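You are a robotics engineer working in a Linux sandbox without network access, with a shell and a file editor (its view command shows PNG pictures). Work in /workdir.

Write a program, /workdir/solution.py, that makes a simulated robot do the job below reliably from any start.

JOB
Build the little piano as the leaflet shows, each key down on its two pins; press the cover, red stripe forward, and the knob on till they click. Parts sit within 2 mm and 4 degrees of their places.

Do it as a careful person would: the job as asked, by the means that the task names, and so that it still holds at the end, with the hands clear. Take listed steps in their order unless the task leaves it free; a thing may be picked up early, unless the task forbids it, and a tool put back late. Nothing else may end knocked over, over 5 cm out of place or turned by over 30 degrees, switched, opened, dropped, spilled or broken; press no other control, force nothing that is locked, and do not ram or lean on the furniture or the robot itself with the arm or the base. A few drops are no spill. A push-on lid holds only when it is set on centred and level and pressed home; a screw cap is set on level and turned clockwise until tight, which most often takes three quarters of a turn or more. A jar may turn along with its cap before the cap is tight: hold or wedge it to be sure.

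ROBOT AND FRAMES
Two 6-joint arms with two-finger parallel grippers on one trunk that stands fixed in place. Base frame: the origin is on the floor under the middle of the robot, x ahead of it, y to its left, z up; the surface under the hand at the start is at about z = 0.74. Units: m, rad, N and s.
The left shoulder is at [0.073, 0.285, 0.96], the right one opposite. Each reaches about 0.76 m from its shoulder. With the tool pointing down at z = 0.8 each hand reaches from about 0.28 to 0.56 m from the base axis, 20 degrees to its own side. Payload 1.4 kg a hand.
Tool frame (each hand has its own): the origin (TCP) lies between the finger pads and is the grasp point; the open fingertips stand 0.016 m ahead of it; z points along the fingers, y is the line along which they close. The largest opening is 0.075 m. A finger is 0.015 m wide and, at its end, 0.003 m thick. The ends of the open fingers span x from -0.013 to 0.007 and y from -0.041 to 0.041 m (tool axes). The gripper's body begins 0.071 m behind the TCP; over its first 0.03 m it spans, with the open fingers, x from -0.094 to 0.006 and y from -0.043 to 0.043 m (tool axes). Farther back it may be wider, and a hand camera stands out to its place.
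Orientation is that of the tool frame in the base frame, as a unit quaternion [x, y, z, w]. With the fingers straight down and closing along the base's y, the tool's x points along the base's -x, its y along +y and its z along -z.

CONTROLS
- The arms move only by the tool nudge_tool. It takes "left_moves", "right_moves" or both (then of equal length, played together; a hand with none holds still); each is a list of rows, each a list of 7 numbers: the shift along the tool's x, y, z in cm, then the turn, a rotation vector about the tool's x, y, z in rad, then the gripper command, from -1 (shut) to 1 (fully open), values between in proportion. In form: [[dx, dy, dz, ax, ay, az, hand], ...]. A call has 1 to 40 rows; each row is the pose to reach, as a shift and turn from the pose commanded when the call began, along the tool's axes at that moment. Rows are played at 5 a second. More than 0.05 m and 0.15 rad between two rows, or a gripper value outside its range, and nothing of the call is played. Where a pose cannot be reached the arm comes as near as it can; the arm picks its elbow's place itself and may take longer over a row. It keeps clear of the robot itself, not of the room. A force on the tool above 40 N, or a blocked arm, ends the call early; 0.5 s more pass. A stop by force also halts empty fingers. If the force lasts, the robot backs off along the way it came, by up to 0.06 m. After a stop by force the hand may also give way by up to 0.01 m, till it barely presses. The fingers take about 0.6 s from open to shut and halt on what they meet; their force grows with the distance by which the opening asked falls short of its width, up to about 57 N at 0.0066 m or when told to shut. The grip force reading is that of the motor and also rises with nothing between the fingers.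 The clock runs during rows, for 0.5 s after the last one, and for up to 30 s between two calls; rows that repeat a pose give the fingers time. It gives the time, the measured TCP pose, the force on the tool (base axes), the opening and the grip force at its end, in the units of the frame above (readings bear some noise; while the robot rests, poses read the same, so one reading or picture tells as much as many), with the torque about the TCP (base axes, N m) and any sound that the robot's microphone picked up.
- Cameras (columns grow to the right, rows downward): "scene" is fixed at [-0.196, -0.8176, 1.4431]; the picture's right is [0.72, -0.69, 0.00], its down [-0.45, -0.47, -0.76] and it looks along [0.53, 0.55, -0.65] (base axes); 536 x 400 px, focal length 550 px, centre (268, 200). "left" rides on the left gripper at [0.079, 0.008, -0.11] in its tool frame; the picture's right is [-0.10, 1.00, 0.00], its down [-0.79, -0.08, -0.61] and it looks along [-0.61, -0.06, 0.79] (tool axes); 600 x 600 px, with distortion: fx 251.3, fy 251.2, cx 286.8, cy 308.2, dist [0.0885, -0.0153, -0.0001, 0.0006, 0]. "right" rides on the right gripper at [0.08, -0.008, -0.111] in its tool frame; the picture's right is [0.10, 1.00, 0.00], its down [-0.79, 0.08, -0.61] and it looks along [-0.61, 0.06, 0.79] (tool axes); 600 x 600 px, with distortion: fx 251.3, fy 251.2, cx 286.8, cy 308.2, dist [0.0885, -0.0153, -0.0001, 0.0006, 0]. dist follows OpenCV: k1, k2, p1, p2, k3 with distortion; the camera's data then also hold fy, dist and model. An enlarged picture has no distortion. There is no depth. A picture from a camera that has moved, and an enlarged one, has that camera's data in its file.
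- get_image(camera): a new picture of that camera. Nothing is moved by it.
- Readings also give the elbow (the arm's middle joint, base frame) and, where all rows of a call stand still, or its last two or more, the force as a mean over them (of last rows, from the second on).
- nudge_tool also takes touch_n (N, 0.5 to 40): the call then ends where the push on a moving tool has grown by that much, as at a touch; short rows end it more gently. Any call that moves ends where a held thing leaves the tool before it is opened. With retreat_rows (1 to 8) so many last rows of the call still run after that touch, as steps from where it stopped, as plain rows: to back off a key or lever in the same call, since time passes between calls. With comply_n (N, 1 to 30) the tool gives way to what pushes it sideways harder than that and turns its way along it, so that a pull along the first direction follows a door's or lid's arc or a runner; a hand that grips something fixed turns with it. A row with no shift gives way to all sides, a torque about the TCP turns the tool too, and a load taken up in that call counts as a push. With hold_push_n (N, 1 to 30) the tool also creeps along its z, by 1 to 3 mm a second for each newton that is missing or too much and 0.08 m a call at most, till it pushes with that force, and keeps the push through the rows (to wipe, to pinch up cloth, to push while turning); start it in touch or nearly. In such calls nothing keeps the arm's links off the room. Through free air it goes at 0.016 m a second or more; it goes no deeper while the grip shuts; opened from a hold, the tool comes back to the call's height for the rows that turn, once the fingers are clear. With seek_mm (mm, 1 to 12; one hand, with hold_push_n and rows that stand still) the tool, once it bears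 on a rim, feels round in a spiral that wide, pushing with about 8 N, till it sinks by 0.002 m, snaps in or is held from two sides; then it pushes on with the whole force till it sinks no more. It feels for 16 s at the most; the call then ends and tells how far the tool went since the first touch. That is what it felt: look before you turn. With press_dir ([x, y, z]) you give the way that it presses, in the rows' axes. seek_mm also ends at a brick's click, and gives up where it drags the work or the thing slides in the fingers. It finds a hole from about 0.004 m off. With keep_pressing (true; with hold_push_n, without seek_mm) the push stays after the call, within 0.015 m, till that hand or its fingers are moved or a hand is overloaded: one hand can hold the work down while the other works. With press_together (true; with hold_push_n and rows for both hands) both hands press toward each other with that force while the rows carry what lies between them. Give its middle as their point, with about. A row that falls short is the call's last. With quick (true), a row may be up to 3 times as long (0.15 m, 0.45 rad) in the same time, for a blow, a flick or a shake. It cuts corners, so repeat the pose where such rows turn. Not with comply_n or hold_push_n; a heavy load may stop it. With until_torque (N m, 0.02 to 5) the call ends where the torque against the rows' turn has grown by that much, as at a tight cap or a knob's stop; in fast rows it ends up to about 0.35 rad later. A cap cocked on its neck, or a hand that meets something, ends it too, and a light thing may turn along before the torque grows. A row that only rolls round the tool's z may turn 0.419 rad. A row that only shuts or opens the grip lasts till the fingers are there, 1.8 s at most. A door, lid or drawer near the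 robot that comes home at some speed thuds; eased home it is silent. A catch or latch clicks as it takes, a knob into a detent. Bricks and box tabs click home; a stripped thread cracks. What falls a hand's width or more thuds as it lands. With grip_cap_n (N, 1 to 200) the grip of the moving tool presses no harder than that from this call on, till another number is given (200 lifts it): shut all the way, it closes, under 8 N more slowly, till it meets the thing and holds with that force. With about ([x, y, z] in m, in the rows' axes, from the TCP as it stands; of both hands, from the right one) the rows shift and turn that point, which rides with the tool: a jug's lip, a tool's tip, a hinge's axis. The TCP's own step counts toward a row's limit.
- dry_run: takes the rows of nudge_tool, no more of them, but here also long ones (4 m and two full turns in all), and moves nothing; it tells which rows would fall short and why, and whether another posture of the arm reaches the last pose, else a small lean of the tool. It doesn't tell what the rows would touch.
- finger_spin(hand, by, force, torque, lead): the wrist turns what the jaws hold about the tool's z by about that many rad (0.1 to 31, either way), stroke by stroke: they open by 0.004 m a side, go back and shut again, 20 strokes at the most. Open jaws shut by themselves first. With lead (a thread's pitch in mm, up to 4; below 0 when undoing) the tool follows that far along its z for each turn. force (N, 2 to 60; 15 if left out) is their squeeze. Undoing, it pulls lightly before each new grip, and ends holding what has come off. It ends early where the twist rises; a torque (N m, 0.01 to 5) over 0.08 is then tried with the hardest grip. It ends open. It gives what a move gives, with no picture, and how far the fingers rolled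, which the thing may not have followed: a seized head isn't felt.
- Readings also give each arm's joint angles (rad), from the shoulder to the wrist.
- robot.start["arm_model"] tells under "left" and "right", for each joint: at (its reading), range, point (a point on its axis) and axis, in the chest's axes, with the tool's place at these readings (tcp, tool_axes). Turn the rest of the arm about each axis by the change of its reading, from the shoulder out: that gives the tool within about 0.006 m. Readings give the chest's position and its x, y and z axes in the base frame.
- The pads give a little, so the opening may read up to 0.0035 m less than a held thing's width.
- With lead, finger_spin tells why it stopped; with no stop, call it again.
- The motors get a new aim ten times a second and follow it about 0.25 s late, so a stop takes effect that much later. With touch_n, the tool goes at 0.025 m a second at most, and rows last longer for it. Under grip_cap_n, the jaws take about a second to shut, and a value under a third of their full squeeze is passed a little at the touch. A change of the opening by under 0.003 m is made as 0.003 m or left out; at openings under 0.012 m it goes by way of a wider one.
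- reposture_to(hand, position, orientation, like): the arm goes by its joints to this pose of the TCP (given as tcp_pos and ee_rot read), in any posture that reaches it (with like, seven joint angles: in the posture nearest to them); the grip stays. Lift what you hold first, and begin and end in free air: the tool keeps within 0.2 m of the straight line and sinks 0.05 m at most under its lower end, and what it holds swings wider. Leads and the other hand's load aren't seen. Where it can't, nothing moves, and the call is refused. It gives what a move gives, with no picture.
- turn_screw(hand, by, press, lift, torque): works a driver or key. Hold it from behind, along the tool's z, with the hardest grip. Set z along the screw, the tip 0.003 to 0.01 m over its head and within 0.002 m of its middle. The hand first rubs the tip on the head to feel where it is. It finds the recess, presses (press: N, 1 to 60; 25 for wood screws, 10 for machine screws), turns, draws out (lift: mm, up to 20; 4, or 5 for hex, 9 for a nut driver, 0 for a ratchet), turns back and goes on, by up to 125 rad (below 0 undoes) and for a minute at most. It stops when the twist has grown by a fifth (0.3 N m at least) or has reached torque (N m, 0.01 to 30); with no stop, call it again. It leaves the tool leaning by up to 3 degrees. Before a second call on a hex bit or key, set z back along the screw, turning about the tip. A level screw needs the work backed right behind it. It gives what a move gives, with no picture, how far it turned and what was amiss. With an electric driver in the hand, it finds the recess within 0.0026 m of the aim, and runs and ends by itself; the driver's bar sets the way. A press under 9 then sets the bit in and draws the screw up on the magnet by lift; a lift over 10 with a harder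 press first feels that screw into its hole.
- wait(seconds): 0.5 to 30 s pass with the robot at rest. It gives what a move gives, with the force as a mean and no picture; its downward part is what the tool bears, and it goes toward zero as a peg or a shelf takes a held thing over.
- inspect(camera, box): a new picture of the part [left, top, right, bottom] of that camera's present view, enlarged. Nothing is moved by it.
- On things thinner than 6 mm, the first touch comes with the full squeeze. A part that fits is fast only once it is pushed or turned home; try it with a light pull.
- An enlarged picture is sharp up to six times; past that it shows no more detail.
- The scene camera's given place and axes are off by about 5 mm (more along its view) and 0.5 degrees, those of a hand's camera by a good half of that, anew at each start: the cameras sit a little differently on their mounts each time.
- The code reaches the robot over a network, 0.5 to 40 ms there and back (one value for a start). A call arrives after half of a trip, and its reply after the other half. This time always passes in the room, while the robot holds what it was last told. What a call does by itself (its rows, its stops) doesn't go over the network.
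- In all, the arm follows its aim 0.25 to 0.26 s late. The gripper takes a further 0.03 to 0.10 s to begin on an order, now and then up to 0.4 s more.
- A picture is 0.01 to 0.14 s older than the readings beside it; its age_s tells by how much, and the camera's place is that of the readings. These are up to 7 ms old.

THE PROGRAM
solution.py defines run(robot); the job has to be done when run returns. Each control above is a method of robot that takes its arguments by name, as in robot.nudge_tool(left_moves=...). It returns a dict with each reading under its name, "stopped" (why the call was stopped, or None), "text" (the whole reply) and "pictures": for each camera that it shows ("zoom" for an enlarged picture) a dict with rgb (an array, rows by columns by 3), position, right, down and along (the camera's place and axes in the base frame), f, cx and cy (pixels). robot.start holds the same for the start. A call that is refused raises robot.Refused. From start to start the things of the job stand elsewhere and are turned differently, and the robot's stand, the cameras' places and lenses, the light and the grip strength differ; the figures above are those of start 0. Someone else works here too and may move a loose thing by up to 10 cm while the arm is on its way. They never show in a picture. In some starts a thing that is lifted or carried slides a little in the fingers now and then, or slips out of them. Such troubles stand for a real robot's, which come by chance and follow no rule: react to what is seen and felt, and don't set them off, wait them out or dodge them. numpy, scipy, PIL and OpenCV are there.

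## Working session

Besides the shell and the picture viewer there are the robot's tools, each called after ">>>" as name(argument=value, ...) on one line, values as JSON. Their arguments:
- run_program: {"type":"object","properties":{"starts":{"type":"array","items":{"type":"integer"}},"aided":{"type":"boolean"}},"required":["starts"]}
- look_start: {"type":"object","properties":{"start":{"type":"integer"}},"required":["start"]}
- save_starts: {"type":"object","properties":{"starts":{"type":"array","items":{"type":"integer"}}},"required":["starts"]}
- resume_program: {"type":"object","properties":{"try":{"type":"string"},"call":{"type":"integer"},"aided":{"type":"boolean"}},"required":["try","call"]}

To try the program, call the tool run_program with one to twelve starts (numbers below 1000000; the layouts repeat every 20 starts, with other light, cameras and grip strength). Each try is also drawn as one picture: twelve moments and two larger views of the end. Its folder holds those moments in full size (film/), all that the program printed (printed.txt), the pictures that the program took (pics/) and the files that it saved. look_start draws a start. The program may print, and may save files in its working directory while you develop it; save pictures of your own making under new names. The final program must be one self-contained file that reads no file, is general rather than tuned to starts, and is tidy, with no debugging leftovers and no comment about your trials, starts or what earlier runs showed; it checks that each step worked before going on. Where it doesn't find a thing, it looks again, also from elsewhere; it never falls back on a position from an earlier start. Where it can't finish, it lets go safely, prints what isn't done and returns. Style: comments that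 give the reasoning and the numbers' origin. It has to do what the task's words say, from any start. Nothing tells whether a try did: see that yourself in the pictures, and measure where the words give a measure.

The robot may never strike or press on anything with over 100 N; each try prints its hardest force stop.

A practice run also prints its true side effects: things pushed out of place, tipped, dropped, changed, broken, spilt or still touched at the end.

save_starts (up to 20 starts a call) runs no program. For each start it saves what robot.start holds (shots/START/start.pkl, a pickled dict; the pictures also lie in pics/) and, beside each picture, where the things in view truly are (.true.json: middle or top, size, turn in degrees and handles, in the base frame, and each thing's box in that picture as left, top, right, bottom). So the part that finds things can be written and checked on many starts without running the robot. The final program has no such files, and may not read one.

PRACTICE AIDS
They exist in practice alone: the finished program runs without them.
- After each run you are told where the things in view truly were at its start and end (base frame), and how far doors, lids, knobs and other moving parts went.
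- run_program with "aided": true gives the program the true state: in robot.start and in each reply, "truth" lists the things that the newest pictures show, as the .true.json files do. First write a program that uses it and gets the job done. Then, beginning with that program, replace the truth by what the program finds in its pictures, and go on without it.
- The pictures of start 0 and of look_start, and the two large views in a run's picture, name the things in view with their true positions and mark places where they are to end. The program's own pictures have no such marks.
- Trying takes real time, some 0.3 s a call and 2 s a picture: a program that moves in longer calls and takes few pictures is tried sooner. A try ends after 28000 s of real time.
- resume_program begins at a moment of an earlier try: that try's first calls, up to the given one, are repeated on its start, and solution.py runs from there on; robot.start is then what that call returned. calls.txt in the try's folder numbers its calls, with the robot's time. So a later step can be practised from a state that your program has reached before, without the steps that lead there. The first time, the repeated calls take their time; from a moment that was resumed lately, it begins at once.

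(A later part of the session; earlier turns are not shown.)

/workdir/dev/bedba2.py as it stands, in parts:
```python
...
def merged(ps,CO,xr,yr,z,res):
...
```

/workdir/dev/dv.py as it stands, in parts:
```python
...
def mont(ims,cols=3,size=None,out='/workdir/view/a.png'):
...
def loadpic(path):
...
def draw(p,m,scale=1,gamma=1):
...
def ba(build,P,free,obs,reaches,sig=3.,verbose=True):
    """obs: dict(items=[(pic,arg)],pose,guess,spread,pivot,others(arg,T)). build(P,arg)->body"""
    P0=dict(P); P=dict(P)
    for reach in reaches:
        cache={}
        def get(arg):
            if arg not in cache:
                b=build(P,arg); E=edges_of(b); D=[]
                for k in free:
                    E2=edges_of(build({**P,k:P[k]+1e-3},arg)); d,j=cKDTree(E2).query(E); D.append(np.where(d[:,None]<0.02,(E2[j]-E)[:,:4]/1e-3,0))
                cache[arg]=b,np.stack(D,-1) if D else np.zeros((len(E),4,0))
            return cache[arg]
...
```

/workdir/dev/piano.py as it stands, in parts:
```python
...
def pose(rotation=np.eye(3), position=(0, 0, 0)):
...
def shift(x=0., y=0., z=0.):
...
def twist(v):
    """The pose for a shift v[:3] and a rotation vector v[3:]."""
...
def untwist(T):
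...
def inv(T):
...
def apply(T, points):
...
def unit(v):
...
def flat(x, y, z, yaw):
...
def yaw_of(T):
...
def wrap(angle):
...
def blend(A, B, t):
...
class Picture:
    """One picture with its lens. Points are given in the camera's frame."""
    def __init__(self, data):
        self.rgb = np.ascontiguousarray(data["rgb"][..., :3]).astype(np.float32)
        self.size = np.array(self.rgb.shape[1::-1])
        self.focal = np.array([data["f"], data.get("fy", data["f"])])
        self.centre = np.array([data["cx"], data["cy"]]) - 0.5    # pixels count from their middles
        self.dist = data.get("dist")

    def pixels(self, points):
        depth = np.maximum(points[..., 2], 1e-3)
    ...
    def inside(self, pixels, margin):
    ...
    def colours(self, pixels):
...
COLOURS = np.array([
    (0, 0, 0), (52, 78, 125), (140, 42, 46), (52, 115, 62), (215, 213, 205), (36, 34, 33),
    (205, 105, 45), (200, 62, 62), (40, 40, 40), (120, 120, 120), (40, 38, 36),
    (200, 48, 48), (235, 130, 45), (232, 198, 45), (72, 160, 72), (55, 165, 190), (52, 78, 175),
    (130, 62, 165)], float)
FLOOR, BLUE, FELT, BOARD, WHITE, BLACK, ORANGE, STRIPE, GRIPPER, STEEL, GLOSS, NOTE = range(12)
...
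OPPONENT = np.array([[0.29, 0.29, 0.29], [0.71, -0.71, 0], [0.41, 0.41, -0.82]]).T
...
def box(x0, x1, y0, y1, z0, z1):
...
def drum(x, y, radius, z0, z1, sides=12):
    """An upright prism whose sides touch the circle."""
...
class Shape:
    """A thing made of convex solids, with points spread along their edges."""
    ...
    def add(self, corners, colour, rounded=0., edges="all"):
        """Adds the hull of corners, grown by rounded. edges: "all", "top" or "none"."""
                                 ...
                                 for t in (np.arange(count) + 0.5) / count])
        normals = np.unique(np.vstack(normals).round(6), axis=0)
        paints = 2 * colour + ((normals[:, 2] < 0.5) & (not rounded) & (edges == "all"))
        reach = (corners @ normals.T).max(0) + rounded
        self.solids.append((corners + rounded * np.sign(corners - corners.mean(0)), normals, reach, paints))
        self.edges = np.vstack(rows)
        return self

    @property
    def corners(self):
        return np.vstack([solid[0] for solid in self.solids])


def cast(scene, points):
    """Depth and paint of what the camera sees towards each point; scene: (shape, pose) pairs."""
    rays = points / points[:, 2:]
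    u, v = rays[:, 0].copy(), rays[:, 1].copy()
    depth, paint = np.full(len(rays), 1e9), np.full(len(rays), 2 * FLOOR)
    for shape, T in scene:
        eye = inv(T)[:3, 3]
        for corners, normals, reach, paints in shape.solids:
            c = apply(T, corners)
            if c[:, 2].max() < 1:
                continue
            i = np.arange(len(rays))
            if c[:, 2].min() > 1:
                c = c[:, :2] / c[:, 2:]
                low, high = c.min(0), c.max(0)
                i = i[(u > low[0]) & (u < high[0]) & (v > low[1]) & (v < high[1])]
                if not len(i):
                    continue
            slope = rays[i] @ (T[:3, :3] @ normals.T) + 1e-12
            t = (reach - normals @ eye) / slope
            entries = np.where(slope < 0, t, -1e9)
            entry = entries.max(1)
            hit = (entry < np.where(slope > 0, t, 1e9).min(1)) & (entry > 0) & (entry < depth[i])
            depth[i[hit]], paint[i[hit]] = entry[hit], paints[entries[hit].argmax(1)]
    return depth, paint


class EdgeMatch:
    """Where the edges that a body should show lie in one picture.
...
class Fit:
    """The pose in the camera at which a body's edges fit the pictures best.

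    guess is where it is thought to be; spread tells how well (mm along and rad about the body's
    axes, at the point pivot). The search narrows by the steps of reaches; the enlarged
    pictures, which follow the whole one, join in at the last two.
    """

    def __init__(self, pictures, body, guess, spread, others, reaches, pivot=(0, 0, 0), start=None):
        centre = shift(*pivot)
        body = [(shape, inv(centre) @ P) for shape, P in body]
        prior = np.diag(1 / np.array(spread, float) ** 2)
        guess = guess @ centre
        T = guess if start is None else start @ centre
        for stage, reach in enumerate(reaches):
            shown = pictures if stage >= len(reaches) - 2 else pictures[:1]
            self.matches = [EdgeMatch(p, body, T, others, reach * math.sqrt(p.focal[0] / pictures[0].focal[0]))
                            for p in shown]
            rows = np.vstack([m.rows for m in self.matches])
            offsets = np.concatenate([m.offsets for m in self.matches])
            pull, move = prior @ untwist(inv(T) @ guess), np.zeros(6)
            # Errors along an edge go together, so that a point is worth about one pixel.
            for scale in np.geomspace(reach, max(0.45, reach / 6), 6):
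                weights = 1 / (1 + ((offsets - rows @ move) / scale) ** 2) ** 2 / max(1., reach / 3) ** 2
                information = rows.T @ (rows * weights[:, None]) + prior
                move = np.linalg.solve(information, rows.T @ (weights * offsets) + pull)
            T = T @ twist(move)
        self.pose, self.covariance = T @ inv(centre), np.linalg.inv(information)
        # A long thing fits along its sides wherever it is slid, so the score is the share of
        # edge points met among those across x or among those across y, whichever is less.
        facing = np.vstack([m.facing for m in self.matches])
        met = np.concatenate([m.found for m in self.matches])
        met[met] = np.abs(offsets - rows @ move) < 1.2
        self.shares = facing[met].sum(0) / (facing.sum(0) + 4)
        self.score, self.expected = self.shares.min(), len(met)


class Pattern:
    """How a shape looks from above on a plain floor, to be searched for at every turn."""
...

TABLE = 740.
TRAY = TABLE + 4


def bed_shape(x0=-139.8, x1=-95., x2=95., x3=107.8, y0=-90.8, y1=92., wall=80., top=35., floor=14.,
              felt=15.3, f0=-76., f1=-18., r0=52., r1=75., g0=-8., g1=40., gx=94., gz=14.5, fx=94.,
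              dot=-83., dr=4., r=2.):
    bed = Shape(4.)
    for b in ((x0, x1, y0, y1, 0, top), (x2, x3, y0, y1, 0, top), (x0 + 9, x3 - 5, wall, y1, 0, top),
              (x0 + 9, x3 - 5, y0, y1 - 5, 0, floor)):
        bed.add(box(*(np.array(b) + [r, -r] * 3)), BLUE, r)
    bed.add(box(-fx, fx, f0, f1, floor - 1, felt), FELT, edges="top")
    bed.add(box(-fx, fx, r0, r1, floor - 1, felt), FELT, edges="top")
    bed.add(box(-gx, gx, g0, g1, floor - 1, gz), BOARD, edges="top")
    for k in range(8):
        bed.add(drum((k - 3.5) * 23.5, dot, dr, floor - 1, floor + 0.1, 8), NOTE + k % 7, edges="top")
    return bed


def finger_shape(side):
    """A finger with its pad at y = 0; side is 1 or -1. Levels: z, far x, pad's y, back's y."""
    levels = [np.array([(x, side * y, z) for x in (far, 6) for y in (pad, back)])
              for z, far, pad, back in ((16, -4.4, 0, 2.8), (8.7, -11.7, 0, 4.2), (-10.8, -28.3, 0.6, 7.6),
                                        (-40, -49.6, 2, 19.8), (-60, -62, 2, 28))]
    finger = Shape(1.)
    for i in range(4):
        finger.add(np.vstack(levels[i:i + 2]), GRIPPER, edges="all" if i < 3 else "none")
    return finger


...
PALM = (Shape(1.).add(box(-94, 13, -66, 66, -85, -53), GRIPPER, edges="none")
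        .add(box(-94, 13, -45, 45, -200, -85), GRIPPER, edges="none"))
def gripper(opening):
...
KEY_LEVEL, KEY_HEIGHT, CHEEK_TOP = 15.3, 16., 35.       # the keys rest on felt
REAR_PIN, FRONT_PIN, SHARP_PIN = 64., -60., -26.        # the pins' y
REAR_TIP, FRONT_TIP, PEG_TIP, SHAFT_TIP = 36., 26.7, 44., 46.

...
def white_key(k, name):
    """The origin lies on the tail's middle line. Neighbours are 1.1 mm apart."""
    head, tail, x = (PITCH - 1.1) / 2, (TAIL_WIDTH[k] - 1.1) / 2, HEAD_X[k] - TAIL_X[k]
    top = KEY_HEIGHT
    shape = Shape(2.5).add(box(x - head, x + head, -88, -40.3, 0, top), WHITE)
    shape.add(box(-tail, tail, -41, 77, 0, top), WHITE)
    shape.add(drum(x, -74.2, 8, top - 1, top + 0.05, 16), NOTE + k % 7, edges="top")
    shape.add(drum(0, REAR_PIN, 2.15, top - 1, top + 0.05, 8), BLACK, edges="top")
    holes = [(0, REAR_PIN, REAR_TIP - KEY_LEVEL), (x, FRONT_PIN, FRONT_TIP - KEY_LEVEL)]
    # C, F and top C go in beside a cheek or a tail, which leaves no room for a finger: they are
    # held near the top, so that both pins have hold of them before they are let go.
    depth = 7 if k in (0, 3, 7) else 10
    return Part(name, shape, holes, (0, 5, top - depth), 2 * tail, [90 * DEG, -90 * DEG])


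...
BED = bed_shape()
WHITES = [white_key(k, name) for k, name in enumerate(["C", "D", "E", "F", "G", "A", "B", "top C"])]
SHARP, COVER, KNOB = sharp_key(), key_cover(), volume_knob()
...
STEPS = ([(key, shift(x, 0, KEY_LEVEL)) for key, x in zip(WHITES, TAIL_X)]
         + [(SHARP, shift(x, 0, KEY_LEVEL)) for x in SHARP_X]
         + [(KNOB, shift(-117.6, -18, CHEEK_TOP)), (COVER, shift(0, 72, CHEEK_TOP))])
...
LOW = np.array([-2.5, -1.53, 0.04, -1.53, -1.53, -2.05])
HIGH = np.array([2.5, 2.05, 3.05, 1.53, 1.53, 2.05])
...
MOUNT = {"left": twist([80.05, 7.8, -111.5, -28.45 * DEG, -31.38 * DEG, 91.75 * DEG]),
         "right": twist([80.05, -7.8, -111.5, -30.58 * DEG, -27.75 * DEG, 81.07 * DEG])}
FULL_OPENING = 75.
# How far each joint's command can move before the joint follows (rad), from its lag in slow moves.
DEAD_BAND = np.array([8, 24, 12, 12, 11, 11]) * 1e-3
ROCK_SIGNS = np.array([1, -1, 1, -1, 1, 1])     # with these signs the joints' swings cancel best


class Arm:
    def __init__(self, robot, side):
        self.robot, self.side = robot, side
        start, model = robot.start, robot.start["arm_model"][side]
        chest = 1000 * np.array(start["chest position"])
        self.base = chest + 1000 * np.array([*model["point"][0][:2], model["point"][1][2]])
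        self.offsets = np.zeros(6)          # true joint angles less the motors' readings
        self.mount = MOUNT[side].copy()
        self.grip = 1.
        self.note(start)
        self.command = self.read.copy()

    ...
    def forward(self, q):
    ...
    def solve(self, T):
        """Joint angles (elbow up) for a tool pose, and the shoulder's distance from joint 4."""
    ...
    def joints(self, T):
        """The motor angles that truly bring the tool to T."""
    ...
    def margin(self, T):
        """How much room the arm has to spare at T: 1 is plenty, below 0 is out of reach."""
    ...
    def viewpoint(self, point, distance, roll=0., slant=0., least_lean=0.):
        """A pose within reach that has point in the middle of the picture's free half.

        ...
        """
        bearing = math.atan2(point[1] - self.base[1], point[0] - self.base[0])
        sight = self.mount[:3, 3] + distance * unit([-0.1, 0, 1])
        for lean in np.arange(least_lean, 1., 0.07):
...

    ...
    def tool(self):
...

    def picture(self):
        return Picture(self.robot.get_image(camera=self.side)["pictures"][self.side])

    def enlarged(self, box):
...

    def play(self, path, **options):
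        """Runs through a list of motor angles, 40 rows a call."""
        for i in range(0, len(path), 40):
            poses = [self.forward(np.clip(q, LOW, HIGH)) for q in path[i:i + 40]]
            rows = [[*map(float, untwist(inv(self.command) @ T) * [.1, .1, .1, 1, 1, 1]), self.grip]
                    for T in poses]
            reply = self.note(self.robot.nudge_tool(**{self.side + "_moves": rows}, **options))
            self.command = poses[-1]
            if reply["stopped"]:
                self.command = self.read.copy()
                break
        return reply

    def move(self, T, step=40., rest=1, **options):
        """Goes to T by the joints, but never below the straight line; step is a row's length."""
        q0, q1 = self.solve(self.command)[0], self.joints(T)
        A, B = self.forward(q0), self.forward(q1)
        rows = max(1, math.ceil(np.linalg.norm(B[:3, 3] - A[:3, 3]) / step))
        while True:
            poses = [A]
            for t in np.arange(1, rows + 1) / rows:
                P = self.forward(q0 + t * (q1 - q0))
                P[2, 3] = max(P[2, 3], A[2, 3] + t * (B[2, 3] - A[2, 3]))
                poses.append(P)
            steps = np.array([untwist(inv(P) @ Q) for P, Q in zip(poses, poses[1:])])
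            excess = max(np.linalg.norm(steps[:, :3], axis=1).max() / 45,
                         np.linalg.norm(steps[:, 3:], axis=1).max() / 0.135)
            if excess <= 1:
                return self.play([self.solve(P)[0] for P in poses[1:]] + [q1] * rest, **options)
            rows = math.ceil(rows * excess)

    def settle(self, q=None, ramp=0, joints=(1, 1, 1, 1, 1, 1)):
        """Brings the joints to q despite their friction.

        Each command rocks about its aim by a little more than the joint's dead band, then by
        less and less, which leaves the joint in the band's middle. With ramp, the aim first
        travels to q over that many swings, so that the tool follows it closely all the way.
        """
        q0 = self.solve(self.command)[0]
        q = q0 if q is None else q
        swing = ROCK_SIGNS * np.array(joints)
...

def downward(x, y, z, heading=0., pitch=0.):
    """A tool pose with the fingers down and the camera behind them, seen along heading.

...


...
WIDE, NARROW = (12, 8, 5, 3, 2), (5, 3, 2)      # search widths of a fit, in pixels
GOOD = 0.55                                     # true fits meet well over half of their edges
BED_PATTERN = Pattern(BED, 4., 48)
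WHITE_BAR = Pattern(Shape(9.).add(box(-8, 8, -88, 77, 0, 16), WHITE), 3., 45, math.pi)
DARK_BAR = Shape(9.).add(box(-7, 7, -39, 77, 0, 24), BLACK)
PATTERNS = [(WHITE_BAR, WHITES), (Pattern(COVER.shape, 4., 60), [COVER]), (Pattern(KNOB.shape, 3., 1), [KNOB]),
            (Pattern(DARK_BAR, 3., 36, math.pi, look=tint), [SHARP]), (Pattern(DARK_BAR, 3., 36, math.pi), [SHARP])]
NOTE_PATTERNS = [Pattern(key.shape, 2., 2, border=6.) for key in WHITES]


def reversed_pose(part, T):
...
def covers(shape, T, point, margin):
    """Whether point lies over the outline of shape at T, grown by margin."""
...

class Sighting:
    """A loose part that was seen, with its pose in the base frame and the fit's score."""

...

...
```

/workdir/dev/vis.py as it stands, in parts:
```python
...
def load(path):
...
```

```bash
cd /workdir; python3 - <<'E'
s=open('src/c_fit.py').read()
s=s.replace("""    (200, 48, 48), (235, 130, 45), (232, 198, 45), (72, 160, 72), (55, 165, 190), (52, 78, 175),
    (130, 62, 165)], float)""","""    (175, 72, 70), (198, 127, 82), (214, 190, 75), (88, 143, 92), (82, 156, 168), (74, 93, 166),
    (126, 78, 161)], float)""")
s=s.replace("""    axes, at the point pivot). The search narrows by the steps of reaches; the enlarged
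    pictures, which follow the whole one, join in at the last two.
""","""    axes, at the point pivot). The search narrows by the steps of reaches, given in pixels of
    the plain view.
""")
s=s.replace("""            shown = pictures if stage >= len(reaches) - 2 else pictures[:1]
            self.matches = [EdgeMatch(p, body, T, others, reach * math.sqrt(p.focal[0] / pictures[0].focal[0]))
                            for p in shown]
""","""            self.matches = [EdgeMatch(p, body, T, others, reach * p.scale ** min(1, 0.3 + reach / 8))
                            for p in pictures]
            reach *= max(p.scale for p in pictures) ** min(1, 0.3 + reach / 8)
""").replace("for stage, reach in enumerate(reaches):","for reach in reaches:")
s=s.replace("""        met[met] = np.abs(offsets - rows @ move) < 1.2
""","""        met[met] = np.abs(offsets - rows @ move) < np.maximum(1.2, 0.35 * np.linalg.norm(rows[:, :3], axis=1))
""")
open('src/c_fit.py','w').write(s)
s=open('src/b_pic.py').read()
s=s.replace("""        self.dist = data.get("dist")
""","""        self.dist = data.get("dist")
        self.scale = max(1., data["f"] / 251)       # its enlargement
""")
open('src/b_pic.py','w').write(s)
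s=open('src/d_things.py').read()
s=s.replace("""TABLE = 740.
TRAY = TABLE + 4
""","""LEVEL = 744.                # the trays' floors and the bed on its feet are 4 mm above the table
""")
a=s.index("def bed_shape"); b=s.index("def finger_shape")
s=s[:a]+'''def bed_shape():
    """The origin lies on its underside, below the middle of the key row; y points to the rear."""
    bed = Shape(4.)
    for block in ((-139.8, -95, -90.8, 92, 0, 35), (95, 107.8, -90.8, 92, 0, 35),       # cheeks
                  (-131, 103, 80, 92, 0, 35), (-131, 103, -90.8, 87, 0, 14)):           # back wall, floor
        bed.add(box(*(np.array(block) + [2, -2] * 3)), BLUE, rounded=2.)
    bed.add(box(-94, 94, -76, -18, 13, 15.3), FELT, edges="top")
    bed.add(box(-94, 94, 52, 75, 13, 15.3), FELT, edges="top")
    bed.add(box(-94, 94, -8, 40, 13, 14.5), BOARD, edges="top")
    for k in range(8):
        bed.add(drum((k - 3.5) * 23.5, -83, 4, 13, 14.1, 8), NOTE + k % 7, edges="top")
    return bed


'''+s[b:]
open('src/d_things.py','w').write(s)

s=open('src/e_arm.py').read()
s=s.replace("ROCK_SIGNS = np.array([1, -1, 1, -1, 1, 1])     # with these signs the joints' swings cancel best\n",
"SIDEWAYS = np.array([1, 0, 0, 0, -1, 1])        # joints that a lift does not move; so signed, they cancel\n")
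s=s.replace("""        self.grip = 1.
""","""        self.sag = np.zeros(6)              # what the commands need beyond the dead bands
        self.grip = 1.
""")
s=s.replace("unit([-0.1, 0, 1])","unit([-0.25, 0, 1])")
a=s.index("    @property\n    def aim"); b=s.index("    def picture")
s=s[:a]+s[b:]
a=s.index("    def play"); b=s.index("def downward")
s=s[:a]+'''    def play(self, path, **options):
        """Runs through a list of motor angles; steps too long for one row are divided."""
        poses, q0 = [self.command], self.solve(self.command)[0]
        for q in np.clip(path, LOW, HIGH):
            step = untwist(inv(poses[-1]) @ self.forward(q))
            rows = math.ceil(max(np.linalg.norm(step[:3]) / 44, np.linalg.norm(step[3:]) / 0.135, 0.5))
            poses += [self.forward(q0 + (q - q0) * (i + 1) / rows) for i in range(rows)]
            q0 = q
        for i in range(1, len(poses), 40):
            rows = [[*map(float, untwist(inv(self.command) @ T) * [.1, .1, .1, 1, 1, 1]), self.grip]
                    for T in poses[i:i + 40]]
            reply = self.note(self.robot.nudge_tool(**{self.side + "_moves": rows}, **options))
            self.command = poses[i:i + 40][-1]
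            if 'short' in reply['text'] or reply['stopped']: log('PLAY', self.side, reply['stopped'], reply['text'][:300])  #D
            if reply["stopped"]:
                self.command = self.read.copy()
                break
        return reply

    def move(self, T, step=40.):
        """Goes to T by the joints, but never below the straight line; step is a row's length."""
        q0, q1 = self.solve(self.command)[0], self.joints(T)
        A, B = self.forward(q0), self.forward(q1)
        rows = math.ceil(max(1.1 * np.linalg.norm(B[:3, 3] - A[:3, 3]) / step,
                             np.abs(q1 - q0).max() / 0.11, 1))
        path = []
        for t in np.arange(1, rows + 1) / rows:
            P = self.forward(q0 + t * (q1 - q0))
            P[2, 3] = max(P[2, 3], A[2, 3] + t * (B[2, 3] - A[2, 3]))
            path.append(self.solve(P)[0])
        return self.play(path + [q1])

    def land(self, T, rise=14.):
        """Comes down onto T from a little above it.

        The joints stick and slip, so that small corrections fail. Arriving slowly, each joint
        from the same side every time, brings the tool within about a millimetre, and what is
        left over is learnt for the next landing.
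        """
        q = self.joints(T)
        up = self.joints(shift(z=rise) @ T) - q
        side = np.where(SIDEWAYS, SIDEWAYS, np.sign(up))
        way = side * np.maximum(np.abs(up), 0.014)
        end = q + self.sag - side * DEAD_BAND
        path = [end + way + 2 * side * DEAD_BAND] * 3
        path += [end + way * np.where(SIDEWAYS, max(0, 1.5 * t - 0.5), t) for t in np.linspace(1, 0, 9)]
        self.play(path + [end])
        self.sag = np.clip(self.sag + 0.6 * (q - self.q), -0.03, 0.03)

    def glide(self, T, step=2., **options):
        """Goes straight on to T; each joint that has to move is led by its dead band."""
        q, start = self.joints(T), self.tool
        moving = np.abs(q - self.q) > 0.003
        held, lead = self.solve(self.command)[0], self.sag + np.sign(q - self.q) * DEAD_BAND
        rows = max(2, math.ceil(np.linalg.norm(T[:3, 3] - start[:3, 3]) / step))
        path = [np.where(moving, self.joints(blend(start, T, i / rows)) + lead, held) for i in range(rows + 1)]
        return self.play(path + path[-1:], **options)

    def jaws(self, opening):
        self.grip = float(np.clip(2 * opening / FULL_OPENING - 1, -1, 1))
        return self.play([self.solve(self.command)[0]] * 4)

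    def resume(self):
        """Makes the command known again after a stop or a press has changed it. Needs free air."""
        reply = self.robot.reposture_to(
            hand=self.side, position=[float(v) for v in self.read[:3, 3] / 1000],
            orientation=[float(v) for v in Rotation.from_matrix(self.read[:3, :3]).as_quat()],
            like=[float(v) for v in self.reply[self.side + "_joint angles"]])
        self.command = self.read.copy()
        self.note(reply)


'''+s[b:]
open('src/e_arm.py','w').write(s)

s=open('src/f_look.py').read()
s=s.replace("NOTE_PATTERNS = [Pattern(key.shape, 2., 2, border=6.) for key in WHITES]\n","")
s=s.replace("TRAY","LEVEL")
a=s.index("class Sighting")
s=s[:a]+'''def hue(rgb):
    red_green, yellow_blue = rgb @ OPPONENT[:, 1:]
    return math.atan2(yellow_blue, red_green)


class Sighting:
    """A loose part that was seen. lead tells by how much it fitted better than the other way round."""

    def __init__(self, part, T, score):
        self.part, self.pose, self.score, self.lead, self.views = part, T, score, 1., 1

    @property
    def middle(self):
        return apply(self.pose, self.part.middle)

    @property
    def ends(self):
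        part = self.part
        return apply(self.pose, part.middle + np.outer([-0.45, 0.45], part.long_axis * (part.high - part.low)))


class View:
    """What a hand camera shows from where it stands. Poses are in the base frame."""

    def __init__(self, arm):
        self.arm, self.camera, self.picture = arm, arm.camera, arm.picture()
        self.hand = [(shape, inv(arm.mount) @ P) for shape, P in gripper(arm.width)]

    def blockers(self, others):
        return self.hand + [(shape, inv(self.camera) @ P) for shape, P in others]

    def pixels(self, points):
        return self.picture.pixels(apply(inv(self.camera), points))

    def shows(self, points):
        local = apply(inv(self.camera), points)
        return (self.picture.inside(self.pixels(points), 6) & (local[:, 2] > 25)
                & (cast(self.hand, local)[0] > local[:, 2]))

    def close_up(self, points, margin=14):
        """An enlarged picture of the part of the view that holds points."""
        pixels = np.clip(self.pixels(points), 0, 600)
        half = np.clip(np.ptp(pixels, axis=0).max() / 2 + margin, 50, 220)
        middle = np.clip((pixels.min(0) + pixels.max(0)) / 2, half, 600 - half)
        return self.arm.enlarged(np.r_[middle - half, middle + half])

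    def fit(self, body, guess, spread, others=(), reaches=WIDE, starts=((0, 0, 0),), pivot=(0, 0, 0), pictures=None):
        """The best of the fits that begin at guess shifted by each of starts."""
        others, guess = self.blockers(others), inv(self.camera) @ guess
        best = None
        for start in starts:
            fit = Fit(pictures or [self.picture], body, guess, spread, others, reaches, pivot, guess @ shift(*start))
            if best is None or fit.score > best.score:
                best = fit
            if best.score > 0.85:
                break
        best.seen, best.pose = best.pose, self.camera @ best.pose
        return best

    def search(self, pattern, point, radius, count, least, others=()):
        return [T for _, T in pattern.search(self.picture, self.camera, self.blockers(others),
                                             np.array([*point[:2], LEVEL]), radius, count, least)]

    def find_bed(self, body, point, radius):
        """The best fit of the bed, with what is on it, among the likely places near point."""
        starts = [(0, 0, 0), (-10, 0, 0), (10, 0, 0)]
        places = self.search(Pattern(merged(body), 4., 48), point, radius, 2, 0.35)
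        fits = [self.fit(body, T, [20, 20, 15, .08, .08, .1], (), (16, *WIDE), starts) for T in places]
        return max((fit for fit in fits if fit.score > GOOD), key=lambda fit: fit.score, default=None)

    def read_label(self, T):
        """The white keys that may lie along the bar found at T, by their label, with their poses."""
        x, y = np.meshgrid(np.arange(-24., 25), np.arange(-110., 111))
        strip = self.picture.colours(self.pixels(apply(T, np.dstack([x, y + WHITE_BAR.middle[1], KEY_HEIGHT + 0 * x]))))
        r = np.hypot(*np.ogrid[-11:12, -11:12])
        disc, around = r < 7.5, (r > 8.5) & (r < 11)
        response = cv2.filter2D(strip.min(2), -1, around / around.sum() - disc / disc.sum())
        at = np.unravel_index(np.where((np.abs(y) > 40) & (np.abs(x) < 12), response, -999)[11:-11].argmax(),
                              (len(y) - 22, x.shape[1]))
        patch = strip[at[0]:at[0] + 23, at[1] - 11:at[1] + 12]
        colour = np.median(patch[disc & (r > 4.5)], axis=0) / (np.percentile(patch[r > 8.5], 80, axis=0) + 1)
        note = np.argmin([abs(wrap(hue(colour) - hue(c / COLOURS[WHITE]))) for c in COLOURS[NOTE:]])
        along = y[at[0] + 11, 0]
        label = T @ flat(x[0, at[1]], along + WHITE_BAR.middle[1], 0, math.pi * (along > 0))
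        return [(key, label @ shift(-key.holes[1, 0], -LABEL_Y)) for key in WHITES[note::7]]

    def fit_lying(self, part, guess, others=(), slides=(0,), pictures=None, reaches=WIDE):
        """Fits a part that lies about flat; one end may rest on a tray's rim, 5 mm higher."""
        spread = np.r_[8 + 12 * part.long_axis[:2], 3, 0.025, 0.025, 1e-3 if part.round else 0.08]
        fit = self.fit(part.body, guess, spread, others, reaches, np.outer(slides, part.long_axis), part.middle, pictures)
        return Sighting(part, fit.pose, fit.score)

    def examine(self, part, guess, others, slides):
        """Fits a part in a close-up; a sharp is tried both ways round."""
        pictures = [self.close_up(apply(guess, part.shape.corners))]
        ways = [guess, reversed_pose(part, guess)] if part is SHARP else [guess]
        tried = sorted((self.fit_lying(part, T, others, slides, pictures, (6, 4, 3, 2)) for T in ways),
                       key=lambda seen: -seen.score)
        if len(tried) > 1:
            tried[0].lead = tried[0].score - tried[1].score
        keep('examine', self, pictures, part.name, guess, tried[0].pose, [t.score for t in tried])  #D
        return tried[0]

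    def loose_parts(self, point, radius, wanted, others):
        """Sightings of the wanted parts that lie wholly in view within radius of point."""
        found, failed = [], []
        for pattern, parts in PATTERNS:
            if not any(part in wanted for part in parts):
                continue
            for T in self.search(pattern, point, radius, 9 if parts[0] in (SHARP, WHITES[0]) else 3, 0.45, others):
                middle = apply(T, pattern.middle)
                if (any(covers(seen.part.shape, seen.pose, middle, 2) for seen in found)
                        or any(np.linalg.norm(middle - place) < 8 for place in failed)):
                    continue
                if parts is WHITES:
                    tried = [self.fit_lying(key, P, others) for key, P in self.read_label(T)]
                elif parts[0] is COVER:
                    tried = [self.fit_lying(COVER, P, others, (0, -12, 12)) for P in (T, reversed_pose(COVER, T))]
                elif parts[0] is KNOB:
                    tried = [self.examine(KNOB, T, others, (0,))]
                elif self.shows(Sighting(SHARP, T, 0).ends).all():
                    tried = [self.examine(SHARP, T, others, (0, -7, 7, -14, 14))]
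                else:
                    continue
                seen = max(tried, key=lambda seen: seen.score)
                if seen.score > GOOD and self.shows(seen.ends).all():
                    found.append(seen)
                elif parts[0] is SHARP:
                    failed.append(middle)
        return found


'''
s=s.replace("BED_PATTERN = Pattern(BED, 4., 48)\n","")
open('src/f_look.py','w').write(s)
s=open('src/c_fit.py').read()
s=s.replace('''def cast(scene''','''def merged(body):
    """One shape for the search, from a list of (shape, shift)."""
    whole = Shape(1.)
    whole.solids = [(corners + P[:3, 3], normals, reach + normals @ P[:3, 3], paints)
                    for shape, P in body for corners, normals, reach, paints in shape.solids]
    return whole


def cast(scene''')
open('src/c_fit.py','w').write(s)
s=open('src/d_things.py').read()
s=s.replace("drum(x, -74.2,","drum(x, LABEL_Y,").replace("REAR_TIP, FRONT_TIP, PEG_TIP","LABEL_Y = -74.2\nREAR_TIP, FRONT_TIP, PEG_TIP",1)
open('src/d_things.py','w').write(s)
E
cat >> src/a_geom.py <<'E'
import time, pickle  #D
KEPT, CLOCK = [], time.time()  #D
np.set_printoptions(precision=1, suppress=True, linewidth=200)  #D
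def log(*a): open('log.txt', 'a').write('%4d ' % (time.time() - CLOCK) + ' '.join('%.2f' % x if isinstance(x, float) else str(x) for x in a) + '\n')  #D
def keep(tag, view, pictures, *a): KEPT.append((tag, view.camera, view.arm.mount, view.arm.width, [{**p.__dict__, 'rgb': cv2.imencode('.jpg', p.rgb.astype(np.uint8), [1, 97, cv2.IMWRITE_JPEG_SAMPLING_FACTOR, cv2.IMWRITE_JPEG_SAMPLING_FACTOR_444])[1]} for p in pictures], *a))  #D
def brief(T): v = untwist(T); return np.r_[v[:3], np.degrees(v[3:])]  #D
E
cat > src/g_bench.py <<'E'
# ----------------------------------------------------------------------------------------
# Learning the robot's errors and where things lie
# ----------------------------------------------------------------------------------------

class Stuck(Exception):
    """The job cannot go on."""


class Bench:
    """The two arms and what is known of the table."""

    def __init__(self, robot):
        self.arms = [Arm(robot, "left"), Arm(robot, "right")]
        self.bed = None                     # its pose in the base frame
        self.piano = [(BED, np.eye(4))]     # the bed and the parts that are on it
        self.loose = []                     # sightings
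        self.wanted = [part for part, _ in STEPS]

    @property
    def obstacles(self):
        return [(shape, self.bed @ P) for shape, P in self.piano]

    # -- getting about

    def rise(self, arm, height):
        """Lifts the tool straight up to height, or as far as it can go."""
        T = arm.tool
        lifts = [dz for dz in np.linspace(height - T[2, 3], 0, 6) if dz > 3 and arm.margin(shift(z=dz) @ T) > 0]
        if lifts:
            arm.move(shift(z=lifts[0]) @ T, 20.)

    def park(self, arm):
        rest = downward(260, math.copysign(430, arm.base[1]), 980)
        if np.linalg.norm(arm.tool[:3, 3] - rest[:3, 3]) > 50:
            self.rise(arm, CLEAR_HEIGHT)
            arm.move(rest)

    def go(self, arm, T):
        """Brings arm to T, over everything on the table, with the other arm out of the way."""
        self.park(self.arms[arm is self.arms[0]])
        if np.linalg.norm((arm.tool - T)[:2, 3]) > 25:
            self.rise(arm, CLEAR_HEIGHT)
        arm.move(T)

    def look_at(self, point, distance=350., roll=0., slant=0., least_lean=0., arms=None):
        """A view of point from the nearer arm that can give one, or None."""
        for arm in sorted(arms or self.arms, key=lambda arm: np.linalg.norm(arm.base[:2] - point[:2])):
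            T = arm.viewpoint((*point[:2], LEVEL + 10), distance, roll, slant, least_lean)
            if T is not None:
                self.go(arm, T)
                return View(arm)
        return None

    # -- the bed

    def seek_bed(self):
        """Looks for the bed where it was last, and then all over the room between the arms."""
        points = [(400, -30), (330, -150), (330, 100), (480, -150), (480, 100)]
        if self.bed is not None:
            points.insert(0, self.bed[:2, 3])
        for roll in (0., 0.7):
            for point in points:
                view = self.look_at(np.array(point), roll=roll)
                fit = view and view.find_bed(self.piano, point, 200)
                if fit:
                    self.bed = fit.pose
                    return
        raise Stuck("the key bed is not to be found")

    def fit_fingers(self, arm, close_ups):
        """The camera's true place on the hand, from the fingers' outlines. It is off by some mm."""
        guess, body = inv(MOUNT[arm.side]), gripper(arm.width)
        fits = [Fit(close_ups, body[:2], guess, [3, 3, 3, .005, .005, .005], [(PALM, guess)], (7, 5, 3, 2, 2),
                    MOUNT[arm.side][:3, 3], guess @ shift(dx, dy)) for dx in (-5, 0, 5) for dy in (-2, 2)]
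        fit = max(fits, key=lambda fit: fit.shares.sum())
        log('fingers', arm.side, fit.shares * 100, brief(MOUNT[arm.side] @ fit.pose))  #D
        return inv(fit.pose)

    def bed_views(self, arm):
        """Motor angles with the bed's pose in the camera, from postures that differ in every joint."""
        views, close_ups = [], []
        for distance, roll, slant, lean in ((330, 0, 0, 0), (260, 0.8, 0.25, 0), (260, -0.8, -0.25, 0),
                                            (300, 0, 0, 0.5), (230, -1.2, 0, 0), (230, 1.2, 0, 0)):
            middle = apply(self.bed, (-16, 0, 0))
            view = self.look_at(middle, distance, roll, slant, lean, [arm])
            fit = view and view.find_bed(self.piano, middle, 130)
            if fit:
                views.append((arm.q.copy(), fit.seen))
                self.bed = fit.pose
            if view and len(close_ups) < 4:
                close_ups.append(arm.enlarged((190, 230, 390, 430)))
            log('bed view', arm.side, fit and fit.score)  #D
        return views, self.fit_fingers(arm, close_ups)

    def calibrate(self):
        """Finds each joint's offset, such that all views of the bed agree on one level pose.

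        The readings are up to 6 degrees off; afterwards the views agree within about a millimetre.
        If they do not, the bed has been moved in between, and they are taken again.
        """
        for _ in range(3):
            self.seek_bed()
            views, mounts = zip(*[self.bed_views(arm) for arm in self.arms])
            if min(map(len, views)) < 4:
                continue

            def mount(x, k):        # the fingers tell the turn less well than the place
                return mounts[k] @ shift(z=150) @ twist(x[10 + 12 * k:16 + 12 * k]) @ shift(z=-150)

            def misfits(x):
                bed = inv(flat(x[0], x[1], LEVEL + x[3], x[2]))
                return np.array([untwist(bed @ arm.forward(q + x[4 + 12 * k:10 + 12 * k]) @ mount(x, k) @ seen)
                                 for k, arm in enumerate(self.arms) for q, seen in views[k]])

            spread = np.r_[1., ([0.04] * 6 + [0.5] * 3 + [0.006] * 3) * 2]
            x = least_squares(lambda x: np.r_[x[3:] / spread, (misfits(x) / [1.2, 1.2, 1, .004, .004, .004]).ravel()],
                              np.r_[self.bed[:2, 3], yaw_of(self.bed), np.zeros(25)], loss="soft_l1", x_scale="jac").x
            errors = np.linalg.norm(misfits(x)[:, :3], axis=1)
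            log('calibrated', errors, x[3], x[4:10] * 1e3, x[16:22] * 1e3)  #D
            if np.sort(errors)[-2] < 4.5:
                for k, arm in enumerate(self.arms):
                    arm.offsets, arm.mount = x[4 + 12 * k:10 + 12 * k], mount(x, k)
                self.bed = flat(x[0], x[1], LEVEL + x[3], x[2])
                return
        raise Stuck("the views of the key bed do not agree")

    # -- the loose parts

    def enter(self, seen):
        """Notes a sighting. One at the same place from another view confirms it."""
        for old in self.loose:
            if old.part is seen.part and np.linalg.norm(old.middle - seen.middle) < 8:
                self.loose.remove(old)
                seen.views += old.views
                if seen.part is SHARP:
                    seen.lead += math.copysign(old.lead, old.pose[:3, 1] @ seen.pose[:3, 1])
                    if seen.lead < 0:
                        seen.pose, seen.lead = old.pose, -seen.lead
                break
        self.loose.append(seen)

    def sightings(self, part):
        """Those seen from two places, which no picture on the leaflet can be; the surest first."""
        return sorted((seen for seen in self.loose if seen.part is part and seen.views > 1),
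                      key=lambda seen: -seen.views - seen.score)

    def missing(self, parts):
        return [part for part in set(parts) if len(self.sightings(part)) < parts.count(part)]

    def survey(self, point, wanted, **viewpoint):
        view = self.look_at(np.array(point), **viewpoint)
        if view:
            found = view.loose_parts(point, 210, wanted, self.obstacles)
            log('survey', np.array(point), viewpoint, *['%s%d/%d' % (s.part.name, 100 * s.score, 100 * s.lead) for s in found])  #D
            keep('survey', view, [view.picture], point)  #D
            for seen in found:
                self.enter(seen)

    def seek(self, parts, points):
        """Looks over points, then from other sides and at the rest of the table, till parts are found."""
        y = self.bed[1, 3]
        table = [(x, y + dy) for dy in (-300, 300, 0, -450, 450) for x in (320, 480)]
        for viewpoint in ({}, dict(roll=1.2, distance=320.), dict(roll=-1.2, distance=320.)):
            for point in points:
                if self.missing(parts):
                    self.survey(point, self.missing(parts), **viewpoint)
        for viewpoint in (dict(distance=300.), dict(roll=0.7, slant=0.2), dict(roll=-0.7, slant=-0.2)):
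            for point in table:
                if self.missing(parts):
                    self.survey(point, self.missing(parts), **viewpoint)
        return not self.missing(parts)


E
sed -i 's/^FULL_OPENING = 75./FULL_OPENING = 75.\nCLEAR_HEIGHT = LEVEL + 100      # for the TCP: a held part then passes 15 mm over the finished piano/' src/e_arm.py
cat > src/z_run.py <<'E'
def run(robot):
    bench = Bench(robot)
    try:
        bench.calibrate()
        x, y = bench.bed[:2, 3]
        for sg in (1, -1):
            for dx, vp in ((-70, {}), (70, {}), (0, dict(roll=1.2*sg, distance=320.)), (0, dict(roll=-1.2*sg, distance=320.))):
                bench.survey((x + dx, y + sg*300), bench.wanted, **vp)
        print(*['%s:%d' % (s.part.name, s.views) for s in bench.loose])
        pickle.dump((bench.bed, [(s.part.name, s.pose, s.views, s.lead) for s in bench.loose]), open('state.pkl', 'wb'))
    finally:
        pickle.dump(KEPT, open('kept.pkl', 'wb'))
E
cat > build.sh <<'E'
#!/bin/bash
cd /workdir; cat src/*.py > dev/piano.py; cp dev/piano.py solution.py; python3 -m py_compile solution.py
E
./build.sh
```

```text
(no output)
```

>>> run_program(starts=[3])

```text
start 3: the program ran to its end; ended at 133 s after 137 calls; force stops 0; side effects: none; picture: runs/019_start3/film.png
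truly, at the start (base frame, m): key bed middle [0.472, 0.038, 0.765], turned -14.0 degrees; c note key middle [0.367, 0.34, 0.752], turned -4.0 degrees; sharp key middle [0.46, -0.15, 0.758], turned -85.0 degrees; d note key middle [0.574, 0.328, 0.752], turned -2.0 degrees; sharp key middle [0.462, -0.196, 0.758], turned -88.0 degrees; e note key middle [0.315, 0.343, 0.752], turned -2.0 degrees; f note key middle [0.47, 0.334, 0.752], turned -1.0 degrees; sharp key middle [0.465, -0.224, 0.758], turned 95.0 degrees; g note key middle [0.419, 0.337, 0.752], turned -3.0 degrees; sharp key middle [0.467, -0.287, 0.758], turned -89.0 degrees; a note key middle [0.454, 0.467, 0.752], turned 87.0 degrees; sharp key middle [0.469, -0.333, 0.758], turned -86.0 degrees; b note key middle [0.316, -0.229, 0.752], turned -178.0 degrees; top c note key middle [0.364, -0.273, 0.752], turned 180.0 degrees; key cover middle [0.577, -0.236, 0.754], turned -87.0 degrees; volume knob middle [0.582, 0.44, 0.753], turned -39.0 degrees
truly, at the end (base frame, m): key bed middle [0.472, 0.038, 0.765], turned -14.0 degrees; c note key middle [0.367, 0.34, 0.752], turned -4.0 degrees; sharp key middle [0.46, -0.15, 0.758], turned -85.0 degrees; d note key middle [0.574, 0.328, 0.752], turned -2.0 degrees; sharp key middle [0.462, -0.196, 0.758], turned -88.0 degrees; e note key middle [0.315, 0.343, 0.752], turned -2.0 degrees; f note key middle [0.47, 0.334, 0.752], turned -1.0 degrees; sharp key middle [0.465, -0.224, 0.758], turned 95.0 degrees; g note key middle [0.419, 0.337, 0.752], turned -3.0 degrees; sharp key middle [0.467, -0.287, 0.758], turned -89.0 degrees; a note key middle [0.454, 0.467, 0.752], turned 87.0 degrees; sharp key middle [0.469, -0.333, 0.758], turned -86.0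 degrees; b note key middle [0.316, -0.229, 0.752], turned -178.0 degrees; top c note key middle [0.364, -0.273, 0.752], turned 180.0 degrees; key cover middle [0.577, -0.236, 0.754], turned -87.0 degrees; volume knob middle [0.582, 0.44, 0.753], turned -39.0 degrees
E:1 D:3 G:4 C:3 F:4 A:2 knob:2 B:2 sharp:4 top C:3 cover:3 sharp:3 sharp:3 sharp:3 sharp:3
```

```bash
cd /workdir/runs/019_start3; ls; cat log.txt | cut -c1-220; cd ../../dev; cat >> dv.py <<'E'
def kept(run):
    out=[]
    for tag,cam,mount,width,ps,*a in pickle.load(open(glob.glob('/workdir/runs/%s*/kept.pkl'%run)[0],'rb')):
        P=[]
        for d in ps:
            p=Picture.__new__(Picture); p.__dict__.update(d); p.rgb=cv2.imdecode(d['rgb'],1).astype(np.float32); P.append(p)
        v=View.__new__(View); v.camera=cam; v.mount=mount; v.width=width; v.picture=P[0]; v.hand=[(s,inv(mount)@T) for s,T in gripper(width)]
        yield (tag,v,P,*a)
PARTS={p.name:p for p,_ in STEPS}
E
cat > t17.py <<'E'
from dv import *
ims=[]
for tag,v,P,*a in kept(sys.argv[1]):
    if tag!='examine': continue
    name,guess,T,sc=a
    if sc[0]<0.5: continue
    im=draw(P[0],EdgeMatch(P[0],PARTS[name].body,inv(v.camera)@T,v.hand,3),gamma=.8); cv2.putText(im,' '.join('%d'%(100*s) for s in sc),(5,45),0,1.6,(0,0,255),3); ims.append(im)
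mont(ims[:24],6,260)
E
python3 t17.py 019
```

```text
calls.txt
film
film.png
kept.pkl
log.txt
pics
printed.txt
solution.py
state.pkl
   7 bed view left 0.63
  10 bed view left 0.66
  13 bed view left 0.76
  16 bed view left 0.56
  18 bed view left 0.59
  21 bed view left 0.67
  22 fingers left [80.3 92.9] [-4.2  1.3  0.7 -0.2  0.  -0.3]
  26 bed view right 0.87
  29 bed view right 0.82
  32 bed view right 0.84
  35 bed view right 0.83
  37 bed view right 0.74
  40 bed view right 0.74
  40 fingers right [88.5 94.2] [ 0.3  0.6  1.  -0.3  0.1  0.2]
  41 calibrated [2.2 0.5 2.  1.8 1.4 2.1 1.7 0.8 0.9 0.3 2.1 0.5] -0.20 [  6.5  -2.2   3.4 -14.9 -21.7 -19.7] [-15.9  -1.   10.3  -0.6   1.3  28.4]
  52 survey [420.6 330.2] {} A85/100 F66/100 G81/100 E90/100 C88/100
  64 survey [560.6 330.2] {} D67/100 G94/100 F87/100 knob66/100
  75 survey [490.6 330.2] {'roll': 1.2, 'distance': 320.0} D65/100 C83/100 G86/100 F86/100
  86 survey [490.6 330.2] {'roll': -1.2, 'distance': 320.0} D67/100 G94/100 C73/100 F95/100 A94/100 knob57/100
  97 survey [ 420.6 -269.8] {} B92/100 top C92/100 sharp86/20 sharp65/8 sharp69/13 sharp86/39
 109 survey [ 560.6 -269.8] {} cover89/100 sharp69/23 sharp90/15
 121 survey [ 490.6 -269.8] {'roll': -1.2, 'distance': 320.0} B82/100 top C73/100 cover88/100 sharp64/3 sharp71/1 sharp86/21 sharp86/20 sharp84/15 sharp86/20
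 131 survey [ 490.6 -269.8] {'roll': 1.2, 'distance': 320.0} top C86/100 cover90/100 sharp89/22 sharp91/21 sharp73/12 sharp87/21
```

View /workdir/view/a.png

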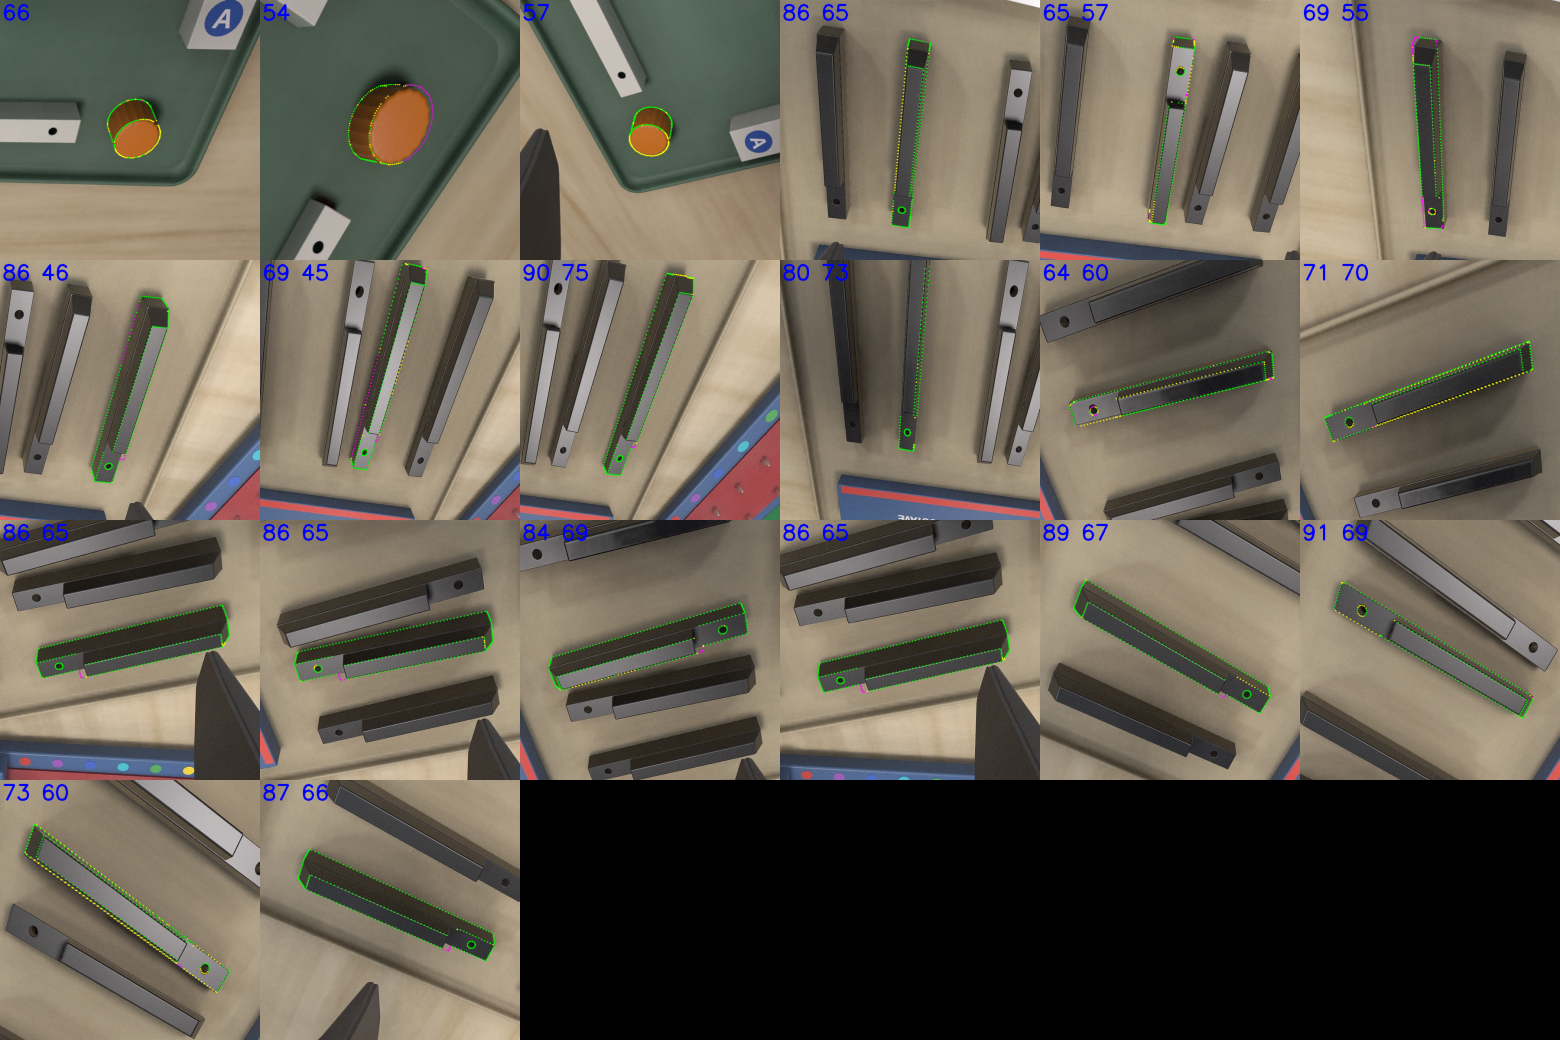

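```bash
cd /workdir/dev; cat > t18.py <<'E'
from dv import *
def sharp(P,a):
    s=Shape(2.).add(box(-P['w'],P['w'],-39,77,0,P['h']),GLOSS)
    s.add(np.vstack([box(-P['cw'],P['cw'],P['c0'],P['c1'],P['h'],P['h'])[::2],box(-P['tw'],P['tw'],P['t0'],P['t1'],P['H'],P['H'])[::2]]),GLOSS)
    return [(s.add(drum(0,64,P['hr'],P['h']-1,P['h']+.05,16),BLACK,edges='top'),np.eye(4))]
def knob(P,a): return [(Shape(1.).add(np.vstack([drum(0,0,P['r0'],0,0,20)[::2],drum(0,0,P['r1'],P['h'],P['h'],20)[::2]]),ORANGE),np.eye(4))]
O={'sharp':[],'knob':[]}; ims=[]
for tag,v,P,*a in kept('019'):
    if tag=='examine' and a[3][0]>(0.8 if a[0]=='sharp' else 0.5):
        T=inv(v.camera)@a[2]; O[a[0]].append(dict(items=[(P[0],0)],pose=T,guess=T,spread=[5,5,3,.01,.01,.05 if a[0]=='sharp' else 1e-3],others=lambda a,T,G=v.hand:G))
for o in pickle.load(open('partobs.pkl','rb'))['knob']: O['knob'].append({**o,'others':lambda a,T:[]})
ba(sharp,dict(w=6,h=16,cw=5.7,tw=4.45,c0=-38.9,c1=50,t0=-33.1,t1=49,H=27.5,hr=2.3),['w','h','cw','tw','c1','t0','t1','H','hr'],O['sharp'],[8,6,5,4,3,3],verbose=False)
ba(knob,dict(r0=11.8,r1=11.8,h=18),['r0','r1'],O['knob'],[14,10,8,6,5,4,3,3],verbose=False)
for k in O:
    print([round(float(o['score']),2) for o in O[k]])
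    for o in O[k][:6:2] if k=='sharp' else O[k][:3]: ims.append(draw(o['items'][0][0],o['ms'][0],gamma=.7))
bed,L=pickle.load(open('/workdir/runs/019_start3/state.pkl','rb'))
for tag,v,P,*a in kept('019'):
    if tag=='survey' and a[0][0]>550 and a[0][1]>0:
        T=[x[1] for x in L if x[0]=='D'][0]; f=v.fit(WHITES[1].body,T,[8,8,3,.02,.02,.05]); print(f.shares); ims.append(draw(P[0],f.matches[0],2)[100:700,300:900])
p=loadpic(sorted(glob.glob('/workdir/runs/019_start3/pics/*left.png'))[2]); G=[(s,inv(MOUNT['left'])@T) for s,T in gripper(75)]
f=Fit([p],[(BED,np.eye(4))],inv(p.T)@bed,[20,20,15,.08,.08,.1],G,(16,16,12,8,5,3,2,2)); print(f.shares); ims.append(draw(p,f.matches[0],2)[:600,300:900])
mont(ims,4,400)
E
python3 t18.py
```

```text
w=6.06(0.02), h=15.86(0.13), cw=5.41(0.12), tw=4.38(0.02), c1=47.02(0.10), t0=-32.90(0.07), t1=46.95(0.09), H=27.42(0.18), hr=2.34(0.04)
r0=11.89(0.07), r1=11.35(0.06)
[0.92, 0.92, 0.94, 0.88, 0.96, 0.97, 0.87, 0.96, 0.92, 0.6, 0.96]
[0.79, 0.63, 0.87, 0.91, 0.96, 0.62]
[0.68 0.81]
[0.66 0.8 ]
```

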